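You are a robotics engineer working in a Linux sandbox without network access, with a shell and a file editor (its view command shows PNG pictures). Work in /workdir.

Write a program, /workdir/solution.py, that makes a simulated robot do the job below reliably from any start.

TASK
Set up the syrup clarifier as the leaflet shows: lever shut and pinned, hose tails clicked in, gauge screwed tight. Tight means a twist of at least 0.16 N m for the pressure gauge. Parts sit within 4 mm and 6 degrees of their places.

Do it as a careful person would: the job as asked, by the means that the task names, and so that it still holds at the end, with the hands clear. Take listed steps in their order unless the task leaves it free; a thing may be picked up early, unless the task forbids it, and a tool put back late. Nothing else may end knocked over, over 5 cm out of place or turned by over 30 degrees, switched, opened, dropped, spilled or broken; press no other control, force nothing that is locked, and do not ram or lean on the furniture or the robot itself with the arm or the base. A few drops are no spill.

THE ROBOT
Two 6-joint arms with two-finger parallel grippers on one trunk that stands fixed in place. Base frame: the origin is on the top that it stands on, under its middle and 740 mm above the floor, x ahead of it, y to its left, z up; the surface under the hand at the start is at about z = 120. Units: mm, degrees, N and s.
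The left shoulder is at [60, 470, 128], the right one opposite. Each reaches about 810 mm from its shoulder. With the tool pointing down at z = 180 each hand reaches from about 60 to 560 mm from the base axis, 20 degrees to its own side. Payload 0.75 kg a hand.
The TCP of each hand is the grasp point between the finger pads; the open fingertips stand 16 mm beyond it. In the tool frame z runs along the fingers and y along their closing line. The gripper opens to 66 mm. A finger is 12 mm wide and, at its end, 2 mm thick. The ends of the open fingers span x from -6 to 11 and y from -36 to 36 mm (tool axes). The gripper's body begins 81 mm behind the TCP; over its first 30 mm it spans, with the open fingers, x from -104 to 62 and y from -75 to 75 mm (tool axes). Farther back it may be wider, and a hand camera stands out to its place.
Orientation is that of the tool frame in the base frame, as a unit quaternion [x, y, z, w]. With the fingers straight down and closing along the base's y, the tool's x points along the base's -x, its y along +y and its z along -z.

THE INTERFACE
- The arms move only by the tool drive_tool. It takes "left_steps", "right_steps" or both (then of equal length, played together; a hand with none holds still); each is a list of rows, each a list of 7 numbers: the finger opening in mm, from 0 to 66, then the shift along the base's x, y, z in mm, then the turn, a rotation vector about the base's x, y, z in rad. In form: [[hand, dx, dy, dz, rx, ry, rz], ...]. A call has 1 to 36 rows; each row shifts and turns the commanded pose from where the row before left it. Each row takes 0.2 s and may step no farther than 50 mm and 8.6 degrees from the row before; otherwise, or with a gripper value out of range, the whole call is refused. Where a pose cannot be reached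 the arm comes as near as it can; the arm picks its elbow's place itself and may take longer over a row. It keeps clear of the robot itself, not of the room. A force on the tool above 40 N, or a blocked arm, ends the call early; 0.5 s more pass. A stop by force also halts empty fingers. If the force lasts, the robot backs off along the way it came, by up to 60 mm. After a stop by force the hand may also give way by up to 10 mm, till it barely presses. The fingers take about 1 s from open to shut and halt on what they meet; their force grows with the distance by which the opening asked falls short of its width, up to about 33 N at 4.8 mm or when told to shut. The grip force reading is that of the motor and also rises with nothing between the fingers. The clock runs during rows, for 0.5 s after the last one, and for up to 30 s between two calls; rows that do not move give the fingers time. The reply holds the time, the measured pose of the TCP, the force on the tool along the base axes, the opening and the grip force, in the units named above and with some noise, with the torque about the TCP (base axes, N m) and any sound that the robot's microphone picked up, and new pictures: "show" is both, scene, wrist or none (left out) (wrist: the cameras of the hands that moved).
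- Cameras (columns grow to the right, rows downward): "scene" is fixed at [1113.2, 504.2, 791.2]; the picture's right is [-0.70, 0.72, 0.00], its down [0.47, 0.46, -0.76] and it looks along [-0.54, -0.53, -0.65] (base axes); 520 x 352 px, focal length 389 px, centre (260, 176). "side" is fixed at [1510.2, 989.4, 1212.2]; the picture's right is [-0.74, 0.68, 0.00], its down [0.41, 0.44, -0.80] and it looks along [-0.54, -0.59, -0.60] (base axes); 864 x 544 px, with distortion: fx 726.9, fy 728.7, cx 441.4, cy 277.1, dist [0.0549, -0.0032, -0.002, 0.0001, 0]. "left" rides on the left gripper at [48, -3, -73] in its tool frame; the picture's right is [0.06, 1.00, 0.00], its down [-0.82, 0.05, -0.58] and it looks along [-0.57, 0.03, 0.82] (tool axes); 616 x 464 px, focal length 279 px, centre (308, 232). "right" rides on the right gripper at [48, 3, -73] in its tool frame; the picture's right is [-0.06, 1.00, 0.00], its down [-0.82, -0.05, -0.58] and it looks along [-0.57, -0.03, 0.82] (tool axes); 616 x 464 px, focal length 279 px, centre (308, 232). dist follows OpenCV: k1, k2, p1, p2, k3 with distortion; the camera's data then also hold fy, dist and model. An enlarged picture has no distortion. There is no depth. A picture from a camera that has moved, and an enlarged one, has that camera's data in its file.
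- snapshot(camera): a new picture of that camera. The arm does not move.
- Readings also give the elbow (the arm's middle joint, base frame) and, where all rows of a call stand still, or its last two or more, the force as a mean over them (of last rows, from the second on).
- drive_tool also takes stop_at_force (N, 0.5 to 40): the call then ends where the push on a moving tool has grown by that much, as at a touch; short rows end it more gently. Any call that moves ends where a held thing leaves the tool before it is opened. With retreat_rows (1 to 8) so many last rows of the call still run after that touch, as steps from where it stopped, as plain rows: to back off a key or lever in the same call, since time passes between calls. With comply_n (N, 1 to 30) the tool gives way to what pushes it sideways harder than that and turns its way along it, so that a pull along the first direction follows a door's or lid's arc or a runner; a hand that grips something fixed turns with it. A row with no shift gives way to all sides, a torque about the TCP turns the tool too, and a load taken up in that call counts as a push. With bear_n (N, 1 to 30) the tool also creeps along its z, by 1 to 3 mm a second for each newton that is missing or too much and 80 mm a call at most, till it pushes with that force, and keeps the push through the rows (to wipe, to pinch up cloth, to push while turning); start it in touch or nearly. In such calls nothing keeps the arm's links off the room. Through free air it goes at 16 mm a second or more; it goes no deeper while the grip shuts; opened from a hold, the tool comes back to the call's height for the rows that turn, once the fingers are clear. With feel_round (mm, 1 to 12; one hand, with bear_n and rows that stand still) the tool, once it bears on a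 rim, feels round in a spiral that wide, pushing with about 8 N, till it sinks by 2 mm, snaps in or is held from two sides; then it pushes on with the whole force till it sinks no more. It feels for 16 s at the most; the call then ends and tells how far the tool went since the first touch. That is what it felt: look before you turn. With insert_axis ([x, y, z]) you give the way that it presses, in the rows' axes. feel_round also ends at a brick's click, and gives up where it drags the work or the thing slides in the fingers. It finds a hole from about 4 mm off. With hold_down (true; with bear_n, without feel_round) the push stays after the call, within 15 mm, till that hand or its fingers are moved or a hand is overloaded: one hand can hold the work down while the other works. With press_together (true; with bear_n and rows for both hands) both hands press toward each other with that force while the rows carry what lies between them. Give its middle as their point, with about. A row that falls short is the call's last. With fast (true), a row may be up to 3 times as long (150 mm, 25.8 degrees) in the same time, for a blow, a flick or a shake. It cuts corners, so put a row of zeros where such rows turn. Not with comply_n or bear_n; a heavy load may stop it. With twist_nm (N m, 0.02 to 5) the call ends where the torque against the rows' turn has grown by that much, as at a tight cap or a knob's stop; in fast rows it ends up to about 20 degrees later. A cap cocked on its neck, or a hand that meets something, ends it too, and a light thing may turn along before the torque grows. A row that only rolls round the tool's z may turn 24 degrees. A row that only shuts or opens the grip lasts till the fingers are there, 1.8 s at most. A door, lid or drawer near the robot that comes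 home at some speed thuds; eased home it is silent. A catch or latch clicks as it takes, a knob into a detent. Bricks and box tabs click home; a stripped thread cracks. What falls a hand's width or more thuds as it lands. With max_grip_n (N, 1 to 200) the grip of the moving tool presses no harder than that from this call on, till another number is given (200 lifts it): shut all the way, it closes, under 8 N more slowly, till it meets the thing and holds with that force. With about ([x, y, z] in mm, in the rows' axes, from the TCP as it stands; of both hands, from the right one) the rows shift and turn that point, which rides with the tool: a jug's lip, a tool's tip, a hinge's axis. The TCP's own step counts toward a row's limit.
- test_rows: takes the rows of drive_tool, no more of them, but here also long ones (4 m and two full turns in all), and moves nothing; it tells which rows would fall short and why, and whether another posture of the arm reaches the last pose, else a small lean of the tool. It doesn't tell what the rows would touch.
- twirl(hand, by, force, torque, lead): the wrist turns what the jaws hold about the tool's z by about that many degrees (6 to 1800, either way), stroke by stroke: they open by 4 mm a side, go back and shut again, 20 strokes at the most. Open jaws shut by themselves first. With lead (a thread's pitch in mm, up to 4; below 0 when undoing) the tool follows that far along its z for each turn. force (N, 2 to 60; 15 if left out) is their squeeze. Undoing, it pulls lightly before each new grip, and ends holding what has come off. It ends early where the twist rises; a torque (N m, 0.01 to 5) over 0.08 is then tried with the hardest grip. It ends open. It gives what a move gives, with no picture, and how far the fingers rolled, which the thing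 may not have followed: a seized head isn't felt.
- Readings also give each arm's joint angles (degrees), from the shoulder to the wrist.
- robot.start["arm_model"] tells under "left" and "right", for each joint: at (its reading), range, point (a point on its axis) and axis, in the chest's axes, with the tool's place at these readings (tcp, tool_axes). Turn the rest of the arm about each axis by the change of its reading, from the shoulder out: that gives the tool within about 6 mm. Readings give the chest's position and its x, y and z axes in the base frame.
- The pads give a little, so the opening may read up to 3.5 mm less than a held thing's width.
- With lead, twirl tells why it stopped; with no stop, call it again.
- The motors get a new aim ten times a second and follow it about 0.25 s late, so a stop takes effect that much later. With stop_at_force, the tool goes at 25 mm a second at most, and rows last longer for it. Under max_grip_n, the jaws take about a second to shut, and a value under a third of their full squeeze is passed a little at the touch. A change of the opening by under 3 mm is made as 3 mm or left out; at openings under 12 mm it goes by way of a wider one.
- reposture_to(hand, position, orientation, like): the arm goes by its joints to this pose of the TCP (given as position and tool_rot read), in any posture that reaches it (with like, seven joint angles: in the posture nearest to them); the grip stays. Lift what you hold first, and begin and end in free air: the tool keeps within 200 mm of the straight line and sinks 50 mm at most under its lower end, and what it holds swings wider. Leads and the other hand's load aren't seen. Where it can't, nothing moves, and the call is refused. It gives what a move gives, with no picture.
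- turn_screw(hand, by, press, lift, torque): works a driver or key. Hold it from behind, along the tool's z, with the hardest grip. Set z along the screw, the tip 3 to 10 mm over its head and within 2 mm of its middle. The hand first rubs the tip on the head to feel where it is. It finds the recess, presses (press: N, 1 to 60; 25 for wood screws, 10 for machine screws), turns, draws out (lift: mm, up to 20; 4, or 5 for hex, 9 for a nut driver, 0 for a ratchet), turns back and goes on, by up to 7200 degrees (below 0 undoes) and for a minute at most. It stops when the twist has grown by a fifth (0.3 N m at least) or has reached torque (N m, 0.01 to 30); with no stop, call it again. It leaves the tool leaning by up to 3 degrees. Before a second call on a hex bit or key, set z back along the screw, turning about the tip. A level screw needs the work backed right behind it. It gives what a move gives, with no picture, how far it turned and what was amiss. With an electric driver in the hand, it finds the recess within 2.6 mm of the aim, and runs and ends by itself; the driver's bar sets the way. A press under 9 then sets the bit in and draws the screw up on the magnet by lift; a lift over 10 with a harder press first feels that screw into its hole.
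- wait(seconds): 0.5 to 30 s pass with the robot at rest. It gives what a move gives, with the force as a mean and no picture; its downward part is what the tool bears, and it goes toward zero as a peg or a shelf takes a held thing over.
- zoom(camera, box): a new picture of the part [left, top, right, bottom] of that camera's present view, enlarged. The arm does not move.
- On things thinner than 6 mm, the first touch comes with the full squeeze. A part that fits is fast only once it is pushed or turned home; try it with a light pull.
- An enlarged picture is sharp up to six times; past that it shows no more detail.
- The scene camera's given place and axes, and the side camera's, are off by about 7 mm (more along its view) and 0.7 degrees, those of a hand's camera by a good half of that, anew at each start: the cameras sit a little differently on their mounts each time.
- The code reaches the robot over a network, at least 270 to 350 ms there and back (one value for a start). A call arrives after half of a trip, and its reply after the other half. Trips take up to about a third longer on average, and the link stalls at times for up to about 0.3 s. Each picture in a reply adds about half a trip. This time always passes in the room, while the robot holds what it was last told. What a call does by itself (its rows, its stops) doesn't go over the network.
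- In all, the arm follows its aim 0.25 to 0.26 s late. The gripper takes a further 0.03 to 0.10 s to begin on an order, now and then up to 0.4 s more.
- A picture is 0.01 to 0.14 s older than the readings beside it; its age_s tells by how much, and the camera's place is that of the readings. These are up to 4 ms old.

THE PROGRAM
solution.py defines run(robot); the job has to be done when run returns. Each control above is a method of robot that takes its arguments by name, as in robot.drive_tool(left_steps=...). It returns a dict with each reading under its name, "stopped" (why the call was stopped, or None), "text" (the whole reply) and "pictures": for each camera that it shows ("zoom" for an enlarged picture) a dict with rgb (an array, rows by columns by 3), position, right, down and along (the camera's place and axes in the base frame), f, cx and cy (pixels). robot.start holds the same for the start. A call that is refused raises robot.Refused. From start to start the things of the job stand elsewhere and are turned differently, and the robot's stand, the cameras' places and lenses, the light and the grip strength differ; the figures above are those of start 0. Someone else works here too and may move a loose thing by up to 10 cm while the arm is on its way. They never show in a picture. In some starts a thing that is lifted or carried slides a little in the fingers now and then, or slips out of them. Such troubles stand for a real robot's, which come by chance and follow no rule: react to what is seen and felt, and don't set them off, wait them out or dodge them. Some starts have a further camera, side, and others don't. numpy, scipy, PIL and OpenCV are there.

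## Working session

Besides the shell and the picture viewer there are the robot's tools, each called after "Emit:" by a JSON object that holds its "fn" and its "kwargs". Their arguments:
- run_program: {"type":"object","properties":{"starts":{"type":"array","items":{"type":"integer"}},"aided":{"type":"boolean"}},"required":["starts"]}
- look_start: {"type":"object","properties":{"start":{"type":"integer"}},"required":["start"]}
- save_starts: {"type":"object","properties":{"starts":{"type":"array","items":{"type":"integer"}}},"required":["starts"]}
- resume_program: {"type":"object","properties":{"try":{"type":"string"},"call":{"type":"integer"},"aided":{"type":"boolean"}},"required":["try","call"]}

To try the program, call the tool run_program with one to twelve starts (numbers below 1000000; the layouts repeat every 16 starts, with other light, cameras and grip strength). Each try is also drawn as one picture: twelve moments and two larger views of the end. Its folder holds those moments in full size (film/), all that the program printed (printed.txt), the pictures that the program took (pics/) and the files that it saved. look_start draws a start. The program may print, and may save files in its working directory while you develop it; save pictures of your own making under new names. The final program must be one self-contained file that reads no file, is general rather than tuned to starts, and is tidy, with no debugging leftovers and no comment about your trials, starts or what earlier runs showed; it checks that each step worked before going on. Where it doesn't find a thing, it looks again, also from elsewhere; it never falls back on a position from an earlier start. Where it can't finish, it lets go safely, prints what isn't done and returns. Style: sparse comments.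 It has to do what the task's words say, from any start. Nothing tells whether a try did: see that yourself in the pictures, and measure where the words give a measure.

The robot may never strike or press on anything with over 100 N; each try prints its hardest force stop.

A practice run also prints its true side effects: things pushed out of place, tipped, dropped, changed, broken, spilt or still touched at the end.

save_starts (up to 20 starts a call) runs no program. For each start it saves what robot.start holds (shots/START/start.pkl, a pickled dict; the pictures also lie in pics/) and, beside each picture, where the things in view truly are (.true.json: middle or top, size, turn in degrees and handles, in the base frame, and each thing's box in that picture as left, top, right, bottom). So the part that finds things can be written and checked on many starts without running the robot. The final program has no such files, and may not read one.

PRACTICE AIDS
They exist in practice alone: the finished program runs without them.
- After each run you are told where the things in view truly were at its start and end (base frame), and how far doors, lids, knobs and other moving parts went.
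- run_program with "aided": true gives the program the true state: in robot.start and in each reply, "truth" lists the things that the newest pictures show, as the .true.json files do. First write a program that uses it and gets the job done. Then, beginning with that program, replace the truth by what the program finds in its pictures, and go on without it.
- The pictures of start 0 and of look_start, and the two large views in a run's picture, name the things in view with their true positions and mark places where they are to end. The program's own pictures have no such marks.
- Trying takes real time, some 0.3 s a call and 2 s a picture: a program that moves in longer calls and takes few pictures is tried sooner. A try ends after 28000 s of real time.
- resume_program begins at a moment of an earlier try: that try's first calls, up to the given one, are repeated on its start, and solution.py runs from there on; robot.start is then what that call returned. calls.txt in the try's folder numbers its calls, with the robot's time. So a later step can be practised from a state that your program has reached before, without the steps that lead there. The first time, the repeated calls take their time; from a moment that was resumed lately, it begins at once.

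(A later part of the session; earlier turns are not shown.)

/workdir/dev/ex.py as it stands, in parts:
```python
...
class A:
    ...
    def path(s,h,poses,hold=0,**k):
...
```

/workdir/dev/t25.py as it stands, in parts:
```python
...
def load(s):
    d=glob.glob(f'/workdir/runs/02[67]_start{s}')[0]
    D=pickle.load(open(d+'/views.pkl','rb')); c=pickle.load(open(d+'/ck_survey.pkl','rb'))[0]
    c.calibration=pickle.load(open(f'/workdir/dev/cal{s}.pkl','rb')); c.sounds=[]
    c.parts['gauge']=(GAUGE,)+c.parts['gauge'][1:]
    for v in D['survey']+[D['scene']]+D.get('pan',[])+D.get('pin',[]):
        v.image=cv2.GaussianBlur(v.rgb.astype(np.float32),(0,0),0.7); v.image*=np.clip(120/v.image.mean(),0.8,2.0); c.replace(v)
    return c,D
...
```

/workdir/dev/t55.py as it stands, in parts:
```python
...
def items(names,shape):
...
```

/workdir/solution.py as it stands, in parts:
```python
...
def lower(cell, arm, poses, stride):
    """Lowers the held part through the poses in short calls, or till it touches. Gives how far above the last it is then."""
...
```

View /workdir/pics/ends050.png

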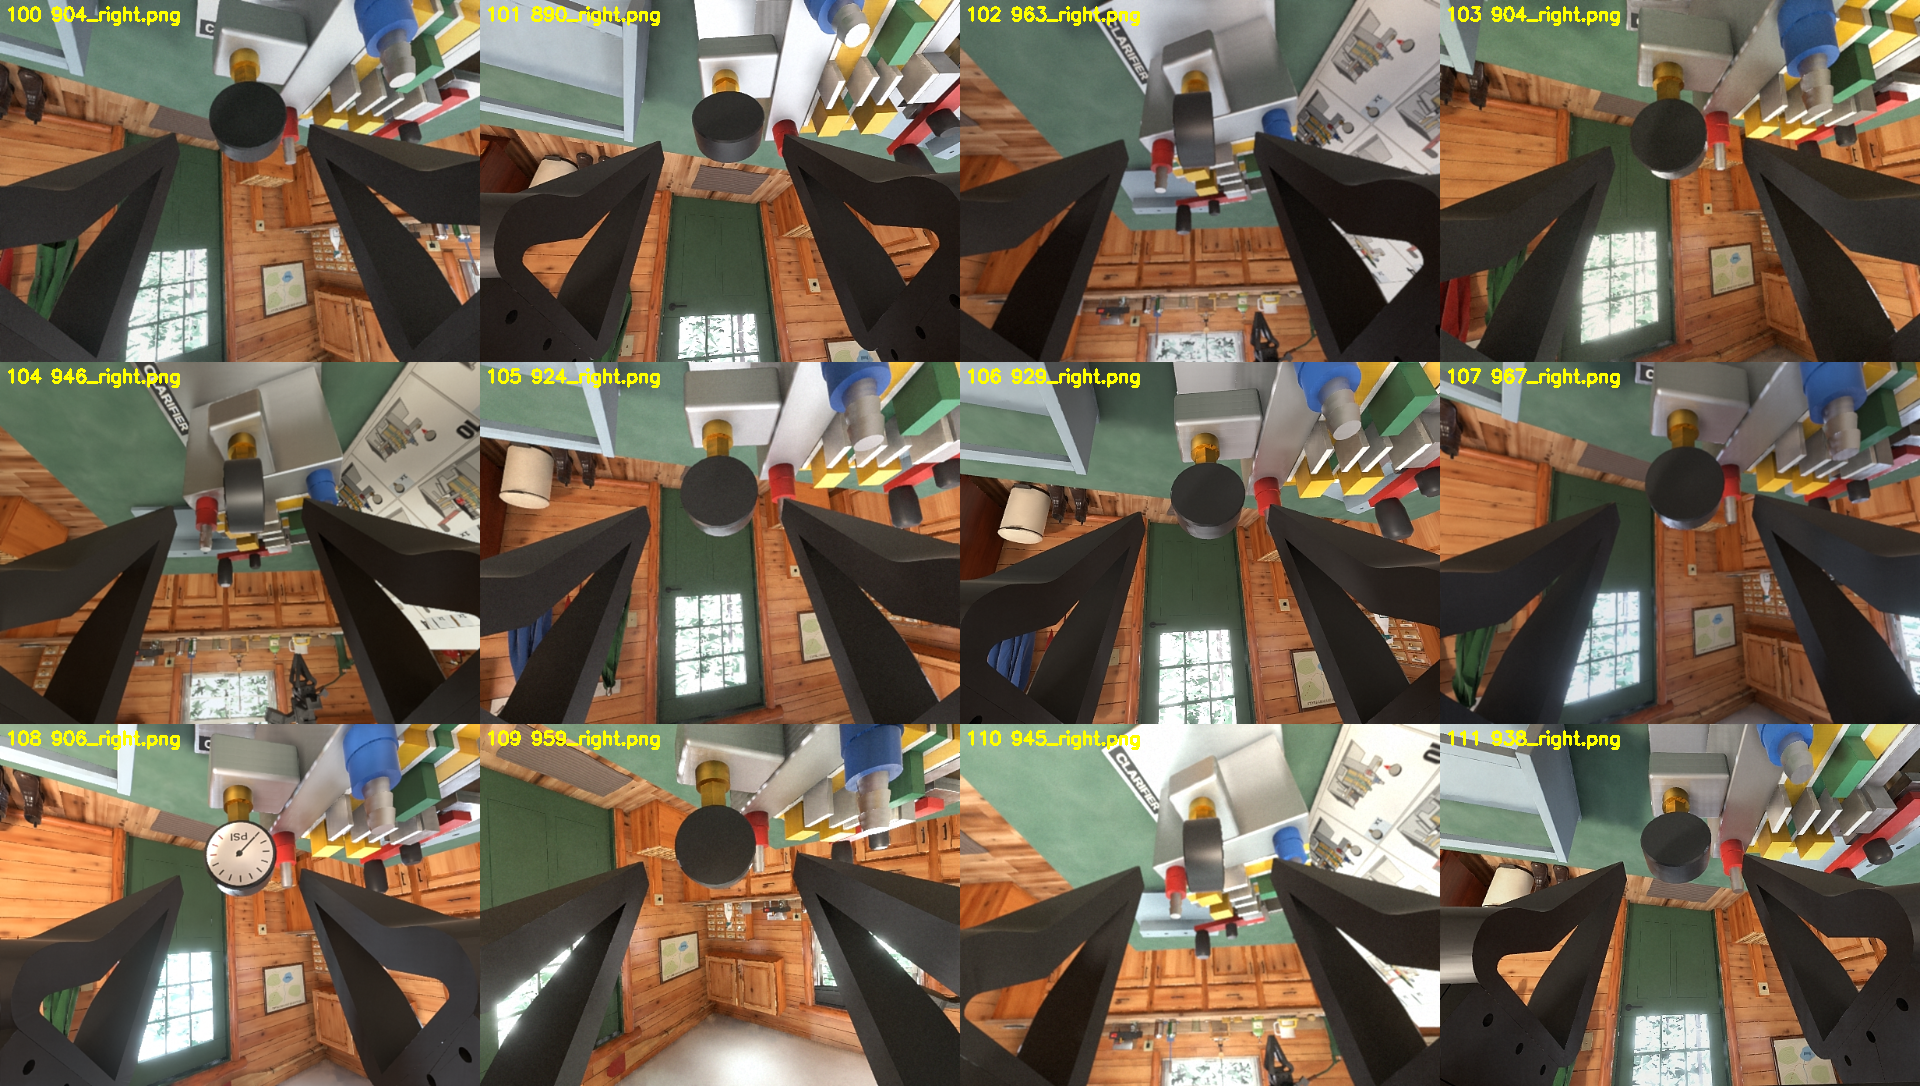

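```bash
cd /workdir; sed -n 208,296p solution.py | cut -c1-170
```

```text
# ---------------------------------------------------------------- the things of the job
# The press: origin under the head's inner face, x from head to cam, y from front to back.

PRESS_MIDDLE = (24.0, -12.5, 0.0)
PIVOT, PIN_HOLE = (104.7, 0.0), (104.7, -36.2)
LEVER_OPEN, LEVER_SHUT, KNOB = 30.0, -90.0, 79.8
SOCKETS = {'red': (-16.4, -50.3), 'blue': (-16.4, 50.3)}
PORT = (-68.7, 0.0)
SOCKET_TOP, PORT_TOP = 141.8, 139.0
PRESS = Shape([
    box(-94.6, 143.5, -99.8, 73.5, 0, 5.2), box(-32.4, 0, -67.4, 67.4, 5.2, 129.6), box(-85.9, -32.4, -15.8, 15.8, 103.4, 129.6),
    *(rod(x, y, 10.5, 129.6, SOCKET_TOP, colour) for colour, (x, y) in SOCKETS.items()),
    *(hole(x, y, 6.1, SOCKET_TOP) for x, y in SOCKETS.values()),
    rod(*PORT, 9.6, 129.6, PORT_TOP, 'yellow'), hole(*PORT, 5.6, PORT_TOP),
    box(134.6, 142.3, -68, 68, 5.2, 117.1), box(94.4, 142.3, -50.2, 14, 117.8, 127.5), hole(*PIN_HOLE, 3.7, 127.5),
    box(0, 134.6, 54.3, 61.6, 94.4, 106.6), box(0, 134.6, -61.6, -54.3, 94.4, 106.6),
    rod(*PIVOT, 5, 5.2, 67.7), rod(*PIVOT, 4, 91.7, 117.8),
    prism([(81.2, -49.3), (81.2, 54), (73.6, 54), (73.6, -34.2), (80.2, -49.3)], 5.2, 11.2),
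    box(0, 81.2, 54, 59, 5.2, 11.2), box(-90.4, -5.2, -95.3, -77.6, 5.2, 5.65)])
LEVER = Shape([box(-8.8, 88.6, -9, 9, 131.3, 139, 'red'), hole(36.2, 0, 3.7, 139), rod(0, -8, 22, 67.7, 91.7),
               rod(KNOB, 0, 9.1, 139, 168, top=11.2), rod(KNOB, 0, 11.2, 168, 172.4, top=7)])

# The plates: origin at the middle of the top edge, x across the thickness.
PLATE_KINDS = {'pad': (2, 0, 'white'), 'frame': (8, -29, 'yellow'), 'ribbed': (5, 29, 'green'), 'end': (7, 0, None)}
RACKED = ['pad'] * 4 + ['frame', 'frame', 'ribbed', 'end']
STACK = ['pad', 'frame', 'pad', 'ribbed', 'pad', 'frame', 'pad', 'end']
RACK_TOP, PRESS_TOP = 119.0, 129.6


def plate_pieces(half, tab, colour):
    body = prism([(-40.6, -100), (40.6, -100), (50, -90.6), (50, 0), (-50, 0), (-50, -90.6)], -half, half, colour)
    upright = [body, box(-70, 70, -22.5, -10, -half, half, colour), box(tab - 11, tab + 11, 0, 22, -half, half, colour)]
    return moved(rz(90) @ rx(90), upright)


def rack_slot(i):
    return at(118.8 - 33.6 * i, 0, RACK_TOP)


PLATES = {kind: Shape(plate_pieces(*size)) for kind, size in PLATE_KINDS.items()}
RACK = Shape([box(-150, 150, -78.5, 78.5, 0, 6),
              box(140.3, 146.5, -65.8, 65.8, 6, 96.5), box(-146.5, -140.3, -65.8, 65.8, 6, 96.5),
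              box(-140.3, 140.3, 54, 61.5, 84, 96.1), box(-140.3, 140.3, -61.5, -54, 84, 96.1)])

# The tray: origin under the middle of its block, y toward the gauge.
TRAY = Shape([box(-146, 45.4, -111, 111, 0, 11), box(-20, 20, -101, 101, 11, 41.3), hole(0, -82.8, 3.3, 41.3)])
TRAY_SEATS = {'red': at(0, -35.4, 41.3), 'blue': at(0, 15.2, 41.3), 'gauge': at(0, 75.9, 41.3)}

# Tails, gauge and pin: origin where they come to rest on their seat, z up their axis.
TAILS = {colour: Shape([rod(0, 0, 3.8, -11.3, -10.4, top=4.8), rod(0, 0, 4.8, -10.4, 0), rod(0, 0, 9.5, 0, 14.1, colour), rod(0, 0, 5.5, 14.1, 21.7),
                        rod(0, 0, 5.5, 21.7, 28.2, top=4.6), rod(0, 0, 5.6, 28.2, 35.3, top=4.4)], 1.5) for colour in SOCKETS}
DIAL = 34.2
GAUGE = Shape([rod(0, 0, 2.9, -8, -6, top=3.9), rod(0, 0, 3.9, -6, 0),
               prism([rz(a)[:2, 0] * 7.5 for a in range(30, 390, 60)], 0, 14.5, 'yellow'),
               rod(0, 0, 20.9, -9.8, 9.8, 'black').moved(at(z=DIAL) @ rx(90))], 1.5)
PIN = Shape([rod(0, 0, 1.6, -24.3, -21.2, top=2.8), rod(0, 0, 2.8, -21.2, 0), rod(0, 0, 8.1, 0, 15.2, 'black'),
             rod(0, 0, 8.1, 15.2, 18.3, top=6)], 1.0)

# The pan: origin under its middle, y toward its nose.
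PAN = Shape([box(-33.4, 33.4, -75.4, 75.4, 0, 1.3), box(-33.4, -32.1, -73, 73, 1.3, 12.6), box(32.1, 33.4, -73, 73, 1.3, 12.6),
             box(-31, 31, 74.1, 75.4, 1.3, 12.6), box(-31, 31, -75.4, -74.1, 1.3, 12.6), box(-15, 15, -78, -75.4, 2, 39.5)], 2.0)
PAN_TAB = Shape([box(-15, 15, -78, -75.4, 12.6, 39.5)], 1.0)
PAN_HOME = at(36.2, -20.4, 5.2)


def hand_shape(width):
    pieces = [prism([(-20, -75), (20, -75), (33, -20), (33, 20), (20, 75), (-20, 75), (-33, 20), (-33, -20)], -102, -77),
              box(-55, 20, -16, 16, -135, -102), rod(0, 0, 36, -235, -130),
              box(-105, -55, -22, 22, -130, -84), box(30, 63, -11, 11, -89, -69)]
    finger = [prism(rectangle(-26, 22, 6.5, 28), -52, 16, top=rectangle(-1.5, 8.5, 0, 1.8)), box(-28, 24, 6.5, 28, -77, -52)]
    return Shape(pieces + both_fingers(finger, width), 3.0)


def both_fingers(finger, width):
    one = moved(at(y=width / 2), finger)
    return one + [Piece(p.low[::-1] * (1, -1, 1), p.high[::-1] * (1, -1, 1)) for p in one]


def finger_ends(width):
    finger = prism(rectangle(-16.1, 16.5, 4, 20.2), -25, 16, top=rectangle(-1.5, 8.55, 0, 1.75))
    return Shape(both_fingers([finger], width), 1.0)


UPPER_ARM_SHAPE = Shape([rod(0, 0, 32, 60, 320)], 10.0)
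FOREARM_SHAPE = Shape([rod(0, 0, 32, -30, 190), rod(0, 0, 54, 190, 345)], 15.0)

# The leaflet leans on a foot along x, its face toward -y.
LEAFLET = Shape([prism(rectangle(-210, 210, -96.5, -92), 0, 265, 'white', top=rectangle(-210, 210, 55, 59)),
                 box(-210, 210, -92, 96.5, 0, 3)], 5.0)
```

```bash
cd /workdir; python3 - <<'E'
import numpy as np, json, glob
D={100:((470,-14,108),(475,0,106)),101:((424,11,109),(429,24,109)),102:((423,2,108),(427,14,108)),103:((494,4,108),(500,18,106)),
104:((450,-6,109),(455,7,108)),105:((476,22,110),(480,35,110)),106:((456,-2,109),(460,12,108)),107:((483,14,112),(487,27,112)),
108:((490,-1,111),(494,10,111)),109:((495,60,128),(494,74,130)),110:((408,14,111),(411,28,111)),111:((438,-1,105),(443,12,103))}
for s,((x,y,a),(p,q,b)) in D.items():
    c,n=np.cos(np.radians(a)),np.sin(np.radians(a)); u=np.array([(p-x)*c+(q-y)*n+24,-(p-x)*n+(q-y)*c-12.5])
    print(s,np.round(u,1),'off %.1f mm, %d deg'%(np.hypot(*(u-(36.2,-20.4))),b-a))
f=sorted(glob.glob('shots/*/pics/*scene.true.json')+glob.glob('shots/*/*.true.json'))[:1]; print(f)
if f:
    for t in json.load(open(f[0])) if isinstance(json.load(open(f[0])),list) else json.load(open(f[0])).get('things',[]):
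        if 'pan' in t['name'] or 'syrup' in t['name'] or 'place' in str(t).lower(): print(t)
E
sed -n 1459,1581p solution.py
```

```text
100 [ 35.8 -21.6] off 1.3 mm, -2 deg
101 [ 34.7 -21.5] off 1.9 mm, 0 deg
102 [ 34.2 -20. ] off 2.1 mm, 0 deg
103 [ 35.5 -22.5] off 2.3 mm, -2 deg
104 [ 34.7 -21.5] off 1.9 mm, -1 deg
105 [ 34.8 -20.7] off 1.4 mm, 0 deg
106 [ 35.9 -20.8] off 0.5 mm, -1 deg
107 [ 34.6 -21.1] off 1.8 mm, 0 deg
108 [ 32.8 -20.2] off 3.4 mm, 0 deg
109 [ 35.6 -20.3] off 0.6 mm, 2 deg
110 [ 36.  -20.3] off 0.2 mm, 0 deg
111 [ 35.3 -20.7] off 1.0 mm, -2 deg
['shots/0/pics/000_scene.true.json']
{'name': 'syrup clarifier', 'centre': [540.0, 5.0, 71.0], 'size': [238.0, 175.0, 142.0], 'yaw': 90.0, 'tilt': 0, 'foot_top_z': [0.0, 142.0], 'box': [228, 156, 334, 254]}
{'name': 'drip pan', 'centre': [501.0, 220.0, 31.0], 'size': [67.0, 153.0, 40.0], 'yaw': 44.0, 'tilt': 0, 'foot_top_z': [11.0, 51.0], 'box': [320, 230, 383, 255]}
# ---------------------------------------------------------------- the drip pan

TAB_GRIPS = [(abs(tilt - 35) / 200 + roll / 900, at(0, -76.7, 27) @ leaning(azimuth, tilt, roll) @ at(z=-8))
             for azimuth in (0, 180) for tilt in range(0, 66, 5) for roll in (0, 180)]
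WALL_GRIPS = [(0.6 + abs(y + 10) / 100 + tilt / 200 + roll / 900,
               at(x, y, 3.5 + 8.5 * np.sin(np.radians(tilt)) * (0.2 if roll else 1)) @ leaning(azimuth, tilt, roll) @ at(z=-16))
              for x in (-32.7, 32.7) for y in (-45, -10, 25) for azimuth in (-90, 90) for tilt in range(0, 51, 10) for roll in (0, 180)]


def pan_at(cell, x, y, z, yaw=0):
    """The pan's pose with the middle of its nose at this point of the press."""
    return cell.frame('press') @ at(x, y, z) @ rz(yaw) @ at(y=-75.4)


def pan_routes(cell):
    """Ways in over the guide's rim; a pan that is part way in already only needs their end."""
    nose = apply(inv(cell.frame('press')) @ cell.where('pan'), (0, 75.4, 0))
    first = 2 if 10 < nose[0] < 75 and -90 < nose[1] < 70 else 0
    return [((10 - end) / 60 + yaw / 300 + (turned + 45) / 50,
             [pan_at(cell, *point) for point in ((42, -92, 125, yaw), (42, -92, 24, yaw), (40, turned, 22), (37, end, 20), (36.6, end, 6.5))[first:]])
            for yaw in (15, 30, 45) for turned in (-45, -30) for end in (10, 0, -10, -20)]


def pan_places(cell):
    """Routes that lay the pan out of the press's way, turned so that the left hand can take its tab from the side, best first."""
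    wanted = [G @ at(z=z) for _, G in TAB_GRIPS if -0.84 < G[0, 2] < -0.7 and G[2, 0] < 0 for z in (0, -45)]
    routes = resting_places(cell, 'pan', [rz(yaw) for yaw in range(135, 226, 15)])
    return sorted(((max(strain('left', route[-1] @ G) for G in wanted), route) for route in routes), key=lambda r: r[0])[:25]


def stage_pan(cell):
    if not set_aside(cell, 'pan', TAB_GRIPS + WALL_GRIPS, pan_places(cell), 2):
        raise Trouble('the left hand finds no grip on the pan')


def lay_pan(cell, G, route):
    """Sets the pan down with its nose in the guide, while the right hand's camera watches."""
    arm, P = cell.left, cell.frame('press')
    avoid = [(shape, Y @ U) for Y in route for shape, U in ((cell.hand(12), G), (PAN, at()))]
    route = [inv(P) @ Y for Y in route]
    cell.watch(cell.right, apply(P, [(38, y, 25) for y in (-150, -110, -70, -30, 0)]), 320, P[:3, :3] @ (0.15, 0, -1), avoid, 35)
    take(cell, arm, 'pan', G, 2.6)
    spot(cell, 'pan', [cell.picture('left')], LOOSE_SPREAD)
    if len(route) > 3:
        cell.travel(arm, tool_for(cell, 'pan', cell.frame('press') @ route.pop(0)))
    for Y in route:
        view = cell.look('right', 'press')
        spot(cell, 'pan', [view], spread_of(1.5, 1.5, 1.5, 2.5, 1, 1))
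        T = tool_for(cell, 'pan', cell.frame('press') @ Y)
        stopped = arm.move(T, 6)
        miss = arm.settle(T, within=1.5, tries=2)
        if stopped or miss > 8:
            raise Trouble('the pan caught on its way in')
    let_go(cell, arm, 12, 'press')
    cell.park(cell.right)


def see_pan(cell):
    """The pan's pose against its place in the press."""
    P = cell.frame('press')
    cell.watch(cell.left, apply(cell.where('pan'), [(0, -77, 30), (0, -40, 10)]), 220, P[:3, :3] @ (-0.5, 0.5, -1))
    view = cell.look('left', 'press')
    if not spot(cell, 'pan', [view], spread_of(2, 3, 1, 2, 1, 2)):
        seek(cell, 'pan')
    return inv(cell.frame('press') @ PAN_HOME) @ cell.where('pan')


def choose_push(cell, y):
    """A finger's stance behind the tab and the opening that let it push the pan farthest from y. Gives them and that end."""
    arm, home, obstacles, options = cell.left, cell.frame('press') @ PAN_HOME, cell.obstacles(cell.left, 'pan'), []
    for azimuth, tilt, roll in itertools.product(range(150, 211, 10), range(20, 71, 10), (0, 20, -20, 40, -45, -90)):
        for opening in (0, 66) if roll > -45 else (0,):
            G = at(0, -78, 18) @ leaning(azimuth, tilt, roll) @ at(-3.5, opening / 2, -16)
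            if strain('left', home @ at(y=y - 18) @ G) < 1:
                back = next(d for d in itertools.count() if clearance(cell.hand(opening), at(y=-d, z=200) @ G, [(PAN, at(z=200))], 1) > 0)
                G = at(y=0.5 - back) @ G
                options.append((max(strain('left', home @ at(y=v) @ G) for v in (0, y - 12)) + back / 30, G, opening))
    for end in np.arange(0, y + 1, -12):
        for cost, G, opening in sorted(options, key=lambda o: o[0]):
            if cost < 1.5 and all(cell.room(arm, home @ at(y=v) @ G, obstacles, opening, 5) > 4 for v in (end + 2, (end + y) / 2, y - 12)):
                return G, opening, end
    raise Trouble('the left hand finds no room to push the pan')


def push_pan(cell, y):
    """A finger pushes the tab toward the back stop."""
    arm, home = cell.left, cell.frame('press') @ PAN_HOME
    G, opening, end = choose_push(cell, y)
    start = home @ at(y=y - 12) @ G
    cell.travel(arm, start @ at(z=-45), opening)
    arm.move(start, 8)
    arm.settle(start, within=1.5, tries=2)
    arm.move(home @ at(y=end + 1) @ G, 4)
    arm.trim = arm.trim + arm.lead(4 * home[:3, 1])
    cell.drive({arm: [arm.aim] * 2})
    cell.put('pan', 'press', home @ at(y=min(0, apply(inv(home), arm.pose[:3, 3])[1] - G[1, 3])))
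    arm.trim = np.zeros(6)
    arm.move(home @ at(y=end - 14) @ G, 7)
    arm.move(home @ at(y=end - 14) @ G @ at(z=-45), 10)


def slide_pan(cell):
    keep_in_reach(cell)
    for _ in range(7):
        if cell.parts['pan'][1] == 'press':
            X = see_pan(cell)
        else:
            seek(cell, 'pan')
            X = inv(cell.frame('press') @ PAN_HOME) @ cell.where('pan')
        in_guide = abs(apply(X, (0, 75, 0))[0]) < 7 and X[1, 3] > -100 and abs(yaw_of(X)) < 12
        if in_guide and X[1, 3] > -2.5 and tilt_of(X) < 3.5:
            return cell.put('pan', 'press', cell.frame('press') @ PAN_HOME)
        routes = pan_routes(cell)
        found = None if in_guide and tilt_of(X) < 3.5 else plan(cell, cell.left, 'pan', TAB_GRIPS, lambda G: routes, 12)
        if found:
            lay_pan(cell, *found)
        elif in_guide:
            push_pan(cell, X[1, 3])
        else:
            stage_pan(cell)
    raise Trouble('the pan does not go home')
```

```bash
cd /workdir; python3 - <<'E'
import cv2,glob,numpy as np,os
d='runs/050_start104'
fs=[f for f in sorted(glob.glob(d+'/pics/*.png'),key=lambda f:int(os.path.basename(f).split('_')[0])) if '/000_' not in f]
C=[l.split() for l in open(d+'/calls.txt') if l.split()[-1] in('snapshot','zoom')][-len(fs):]
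sel=[(c,f) for c,f in zip(C,fs) if 1150<float(c[1])<1330][-24:]
ims=[]
for c,f in sel:
    im=cv2.resize(cv2.imread(f),(320,240)); cv2.putText(im,f'{c[0]} {c[1]}s',(4,18),0,0.55,(0,255,255),2); ims.append(im)
ims+= [np.zeros_like(ims[0])]*(-len(ims)%6)
cv2.imwrite('pics/r104.png',np.vstack([np.hstack(ims[i:i+6]) for i in range(0,len(ims),6)])); print(len(sel))
E
ls -la pics/r104.png; cmp solution.py final_050.py && echo same
```

```text
24
-rw-r--r-- 1 agent agent 2856429 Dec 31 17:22 pics/r104.png
same
```

View /workdir/pics/r104.png

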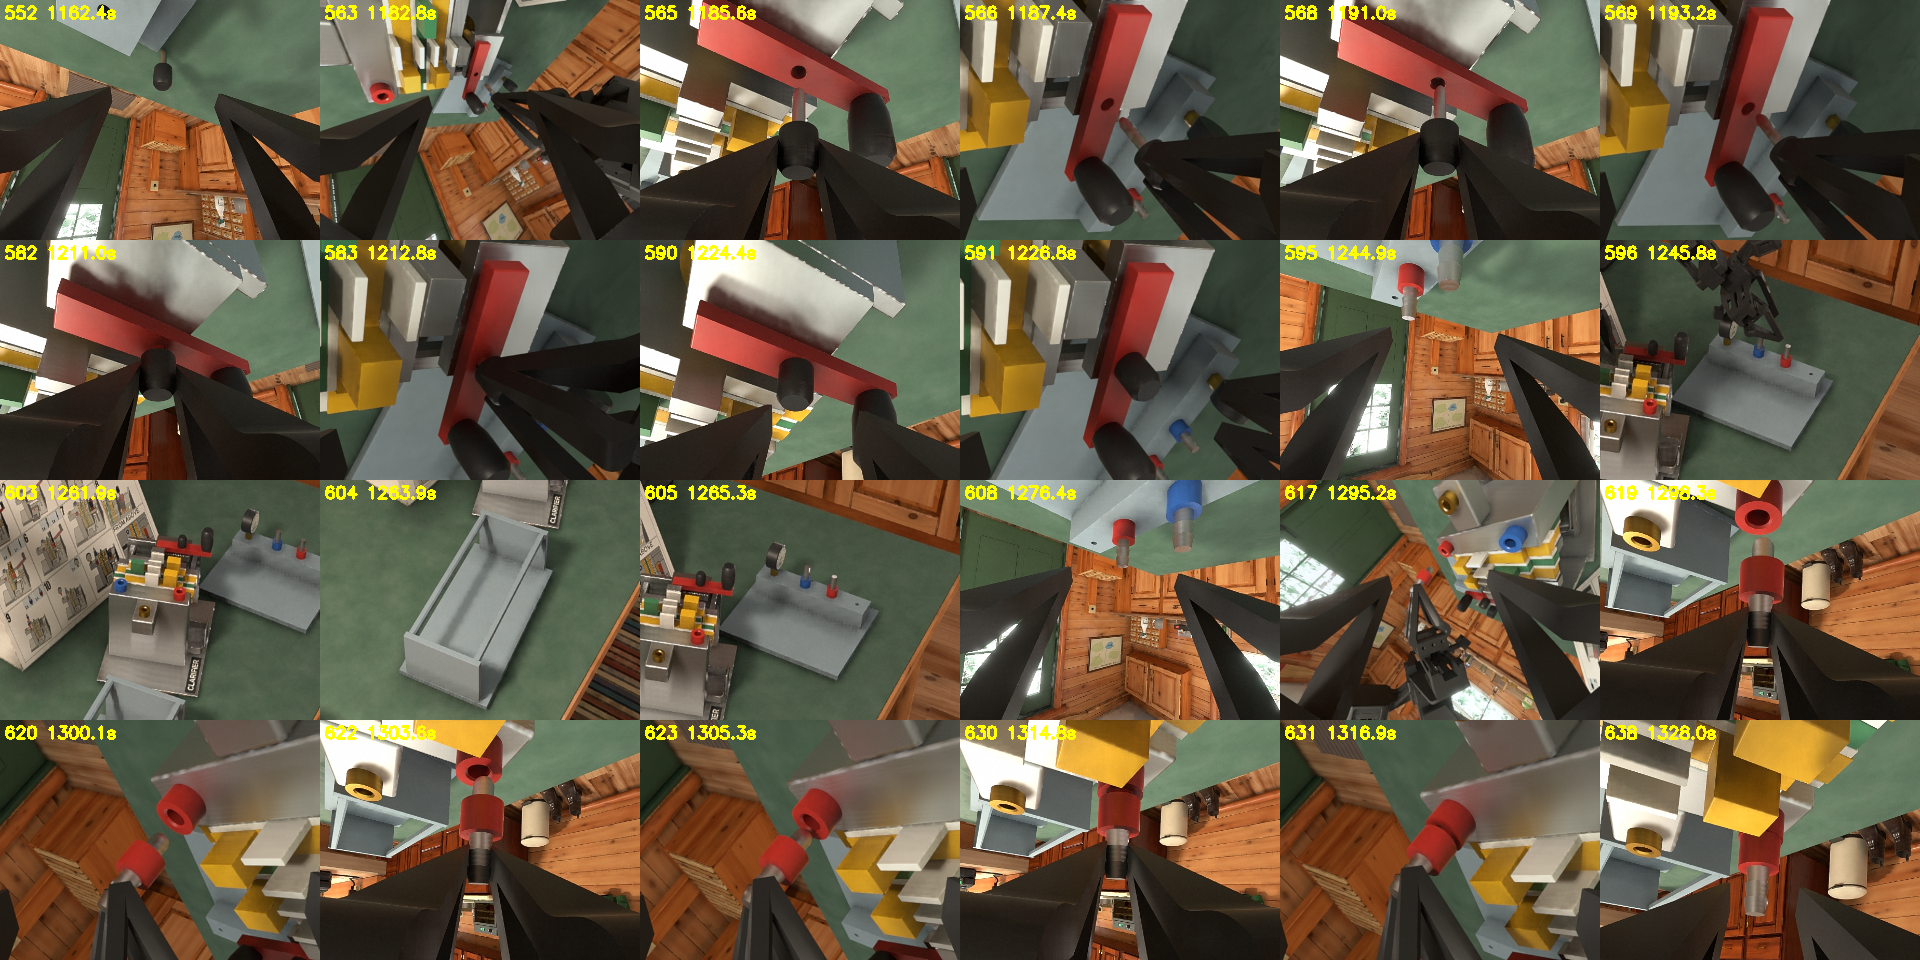

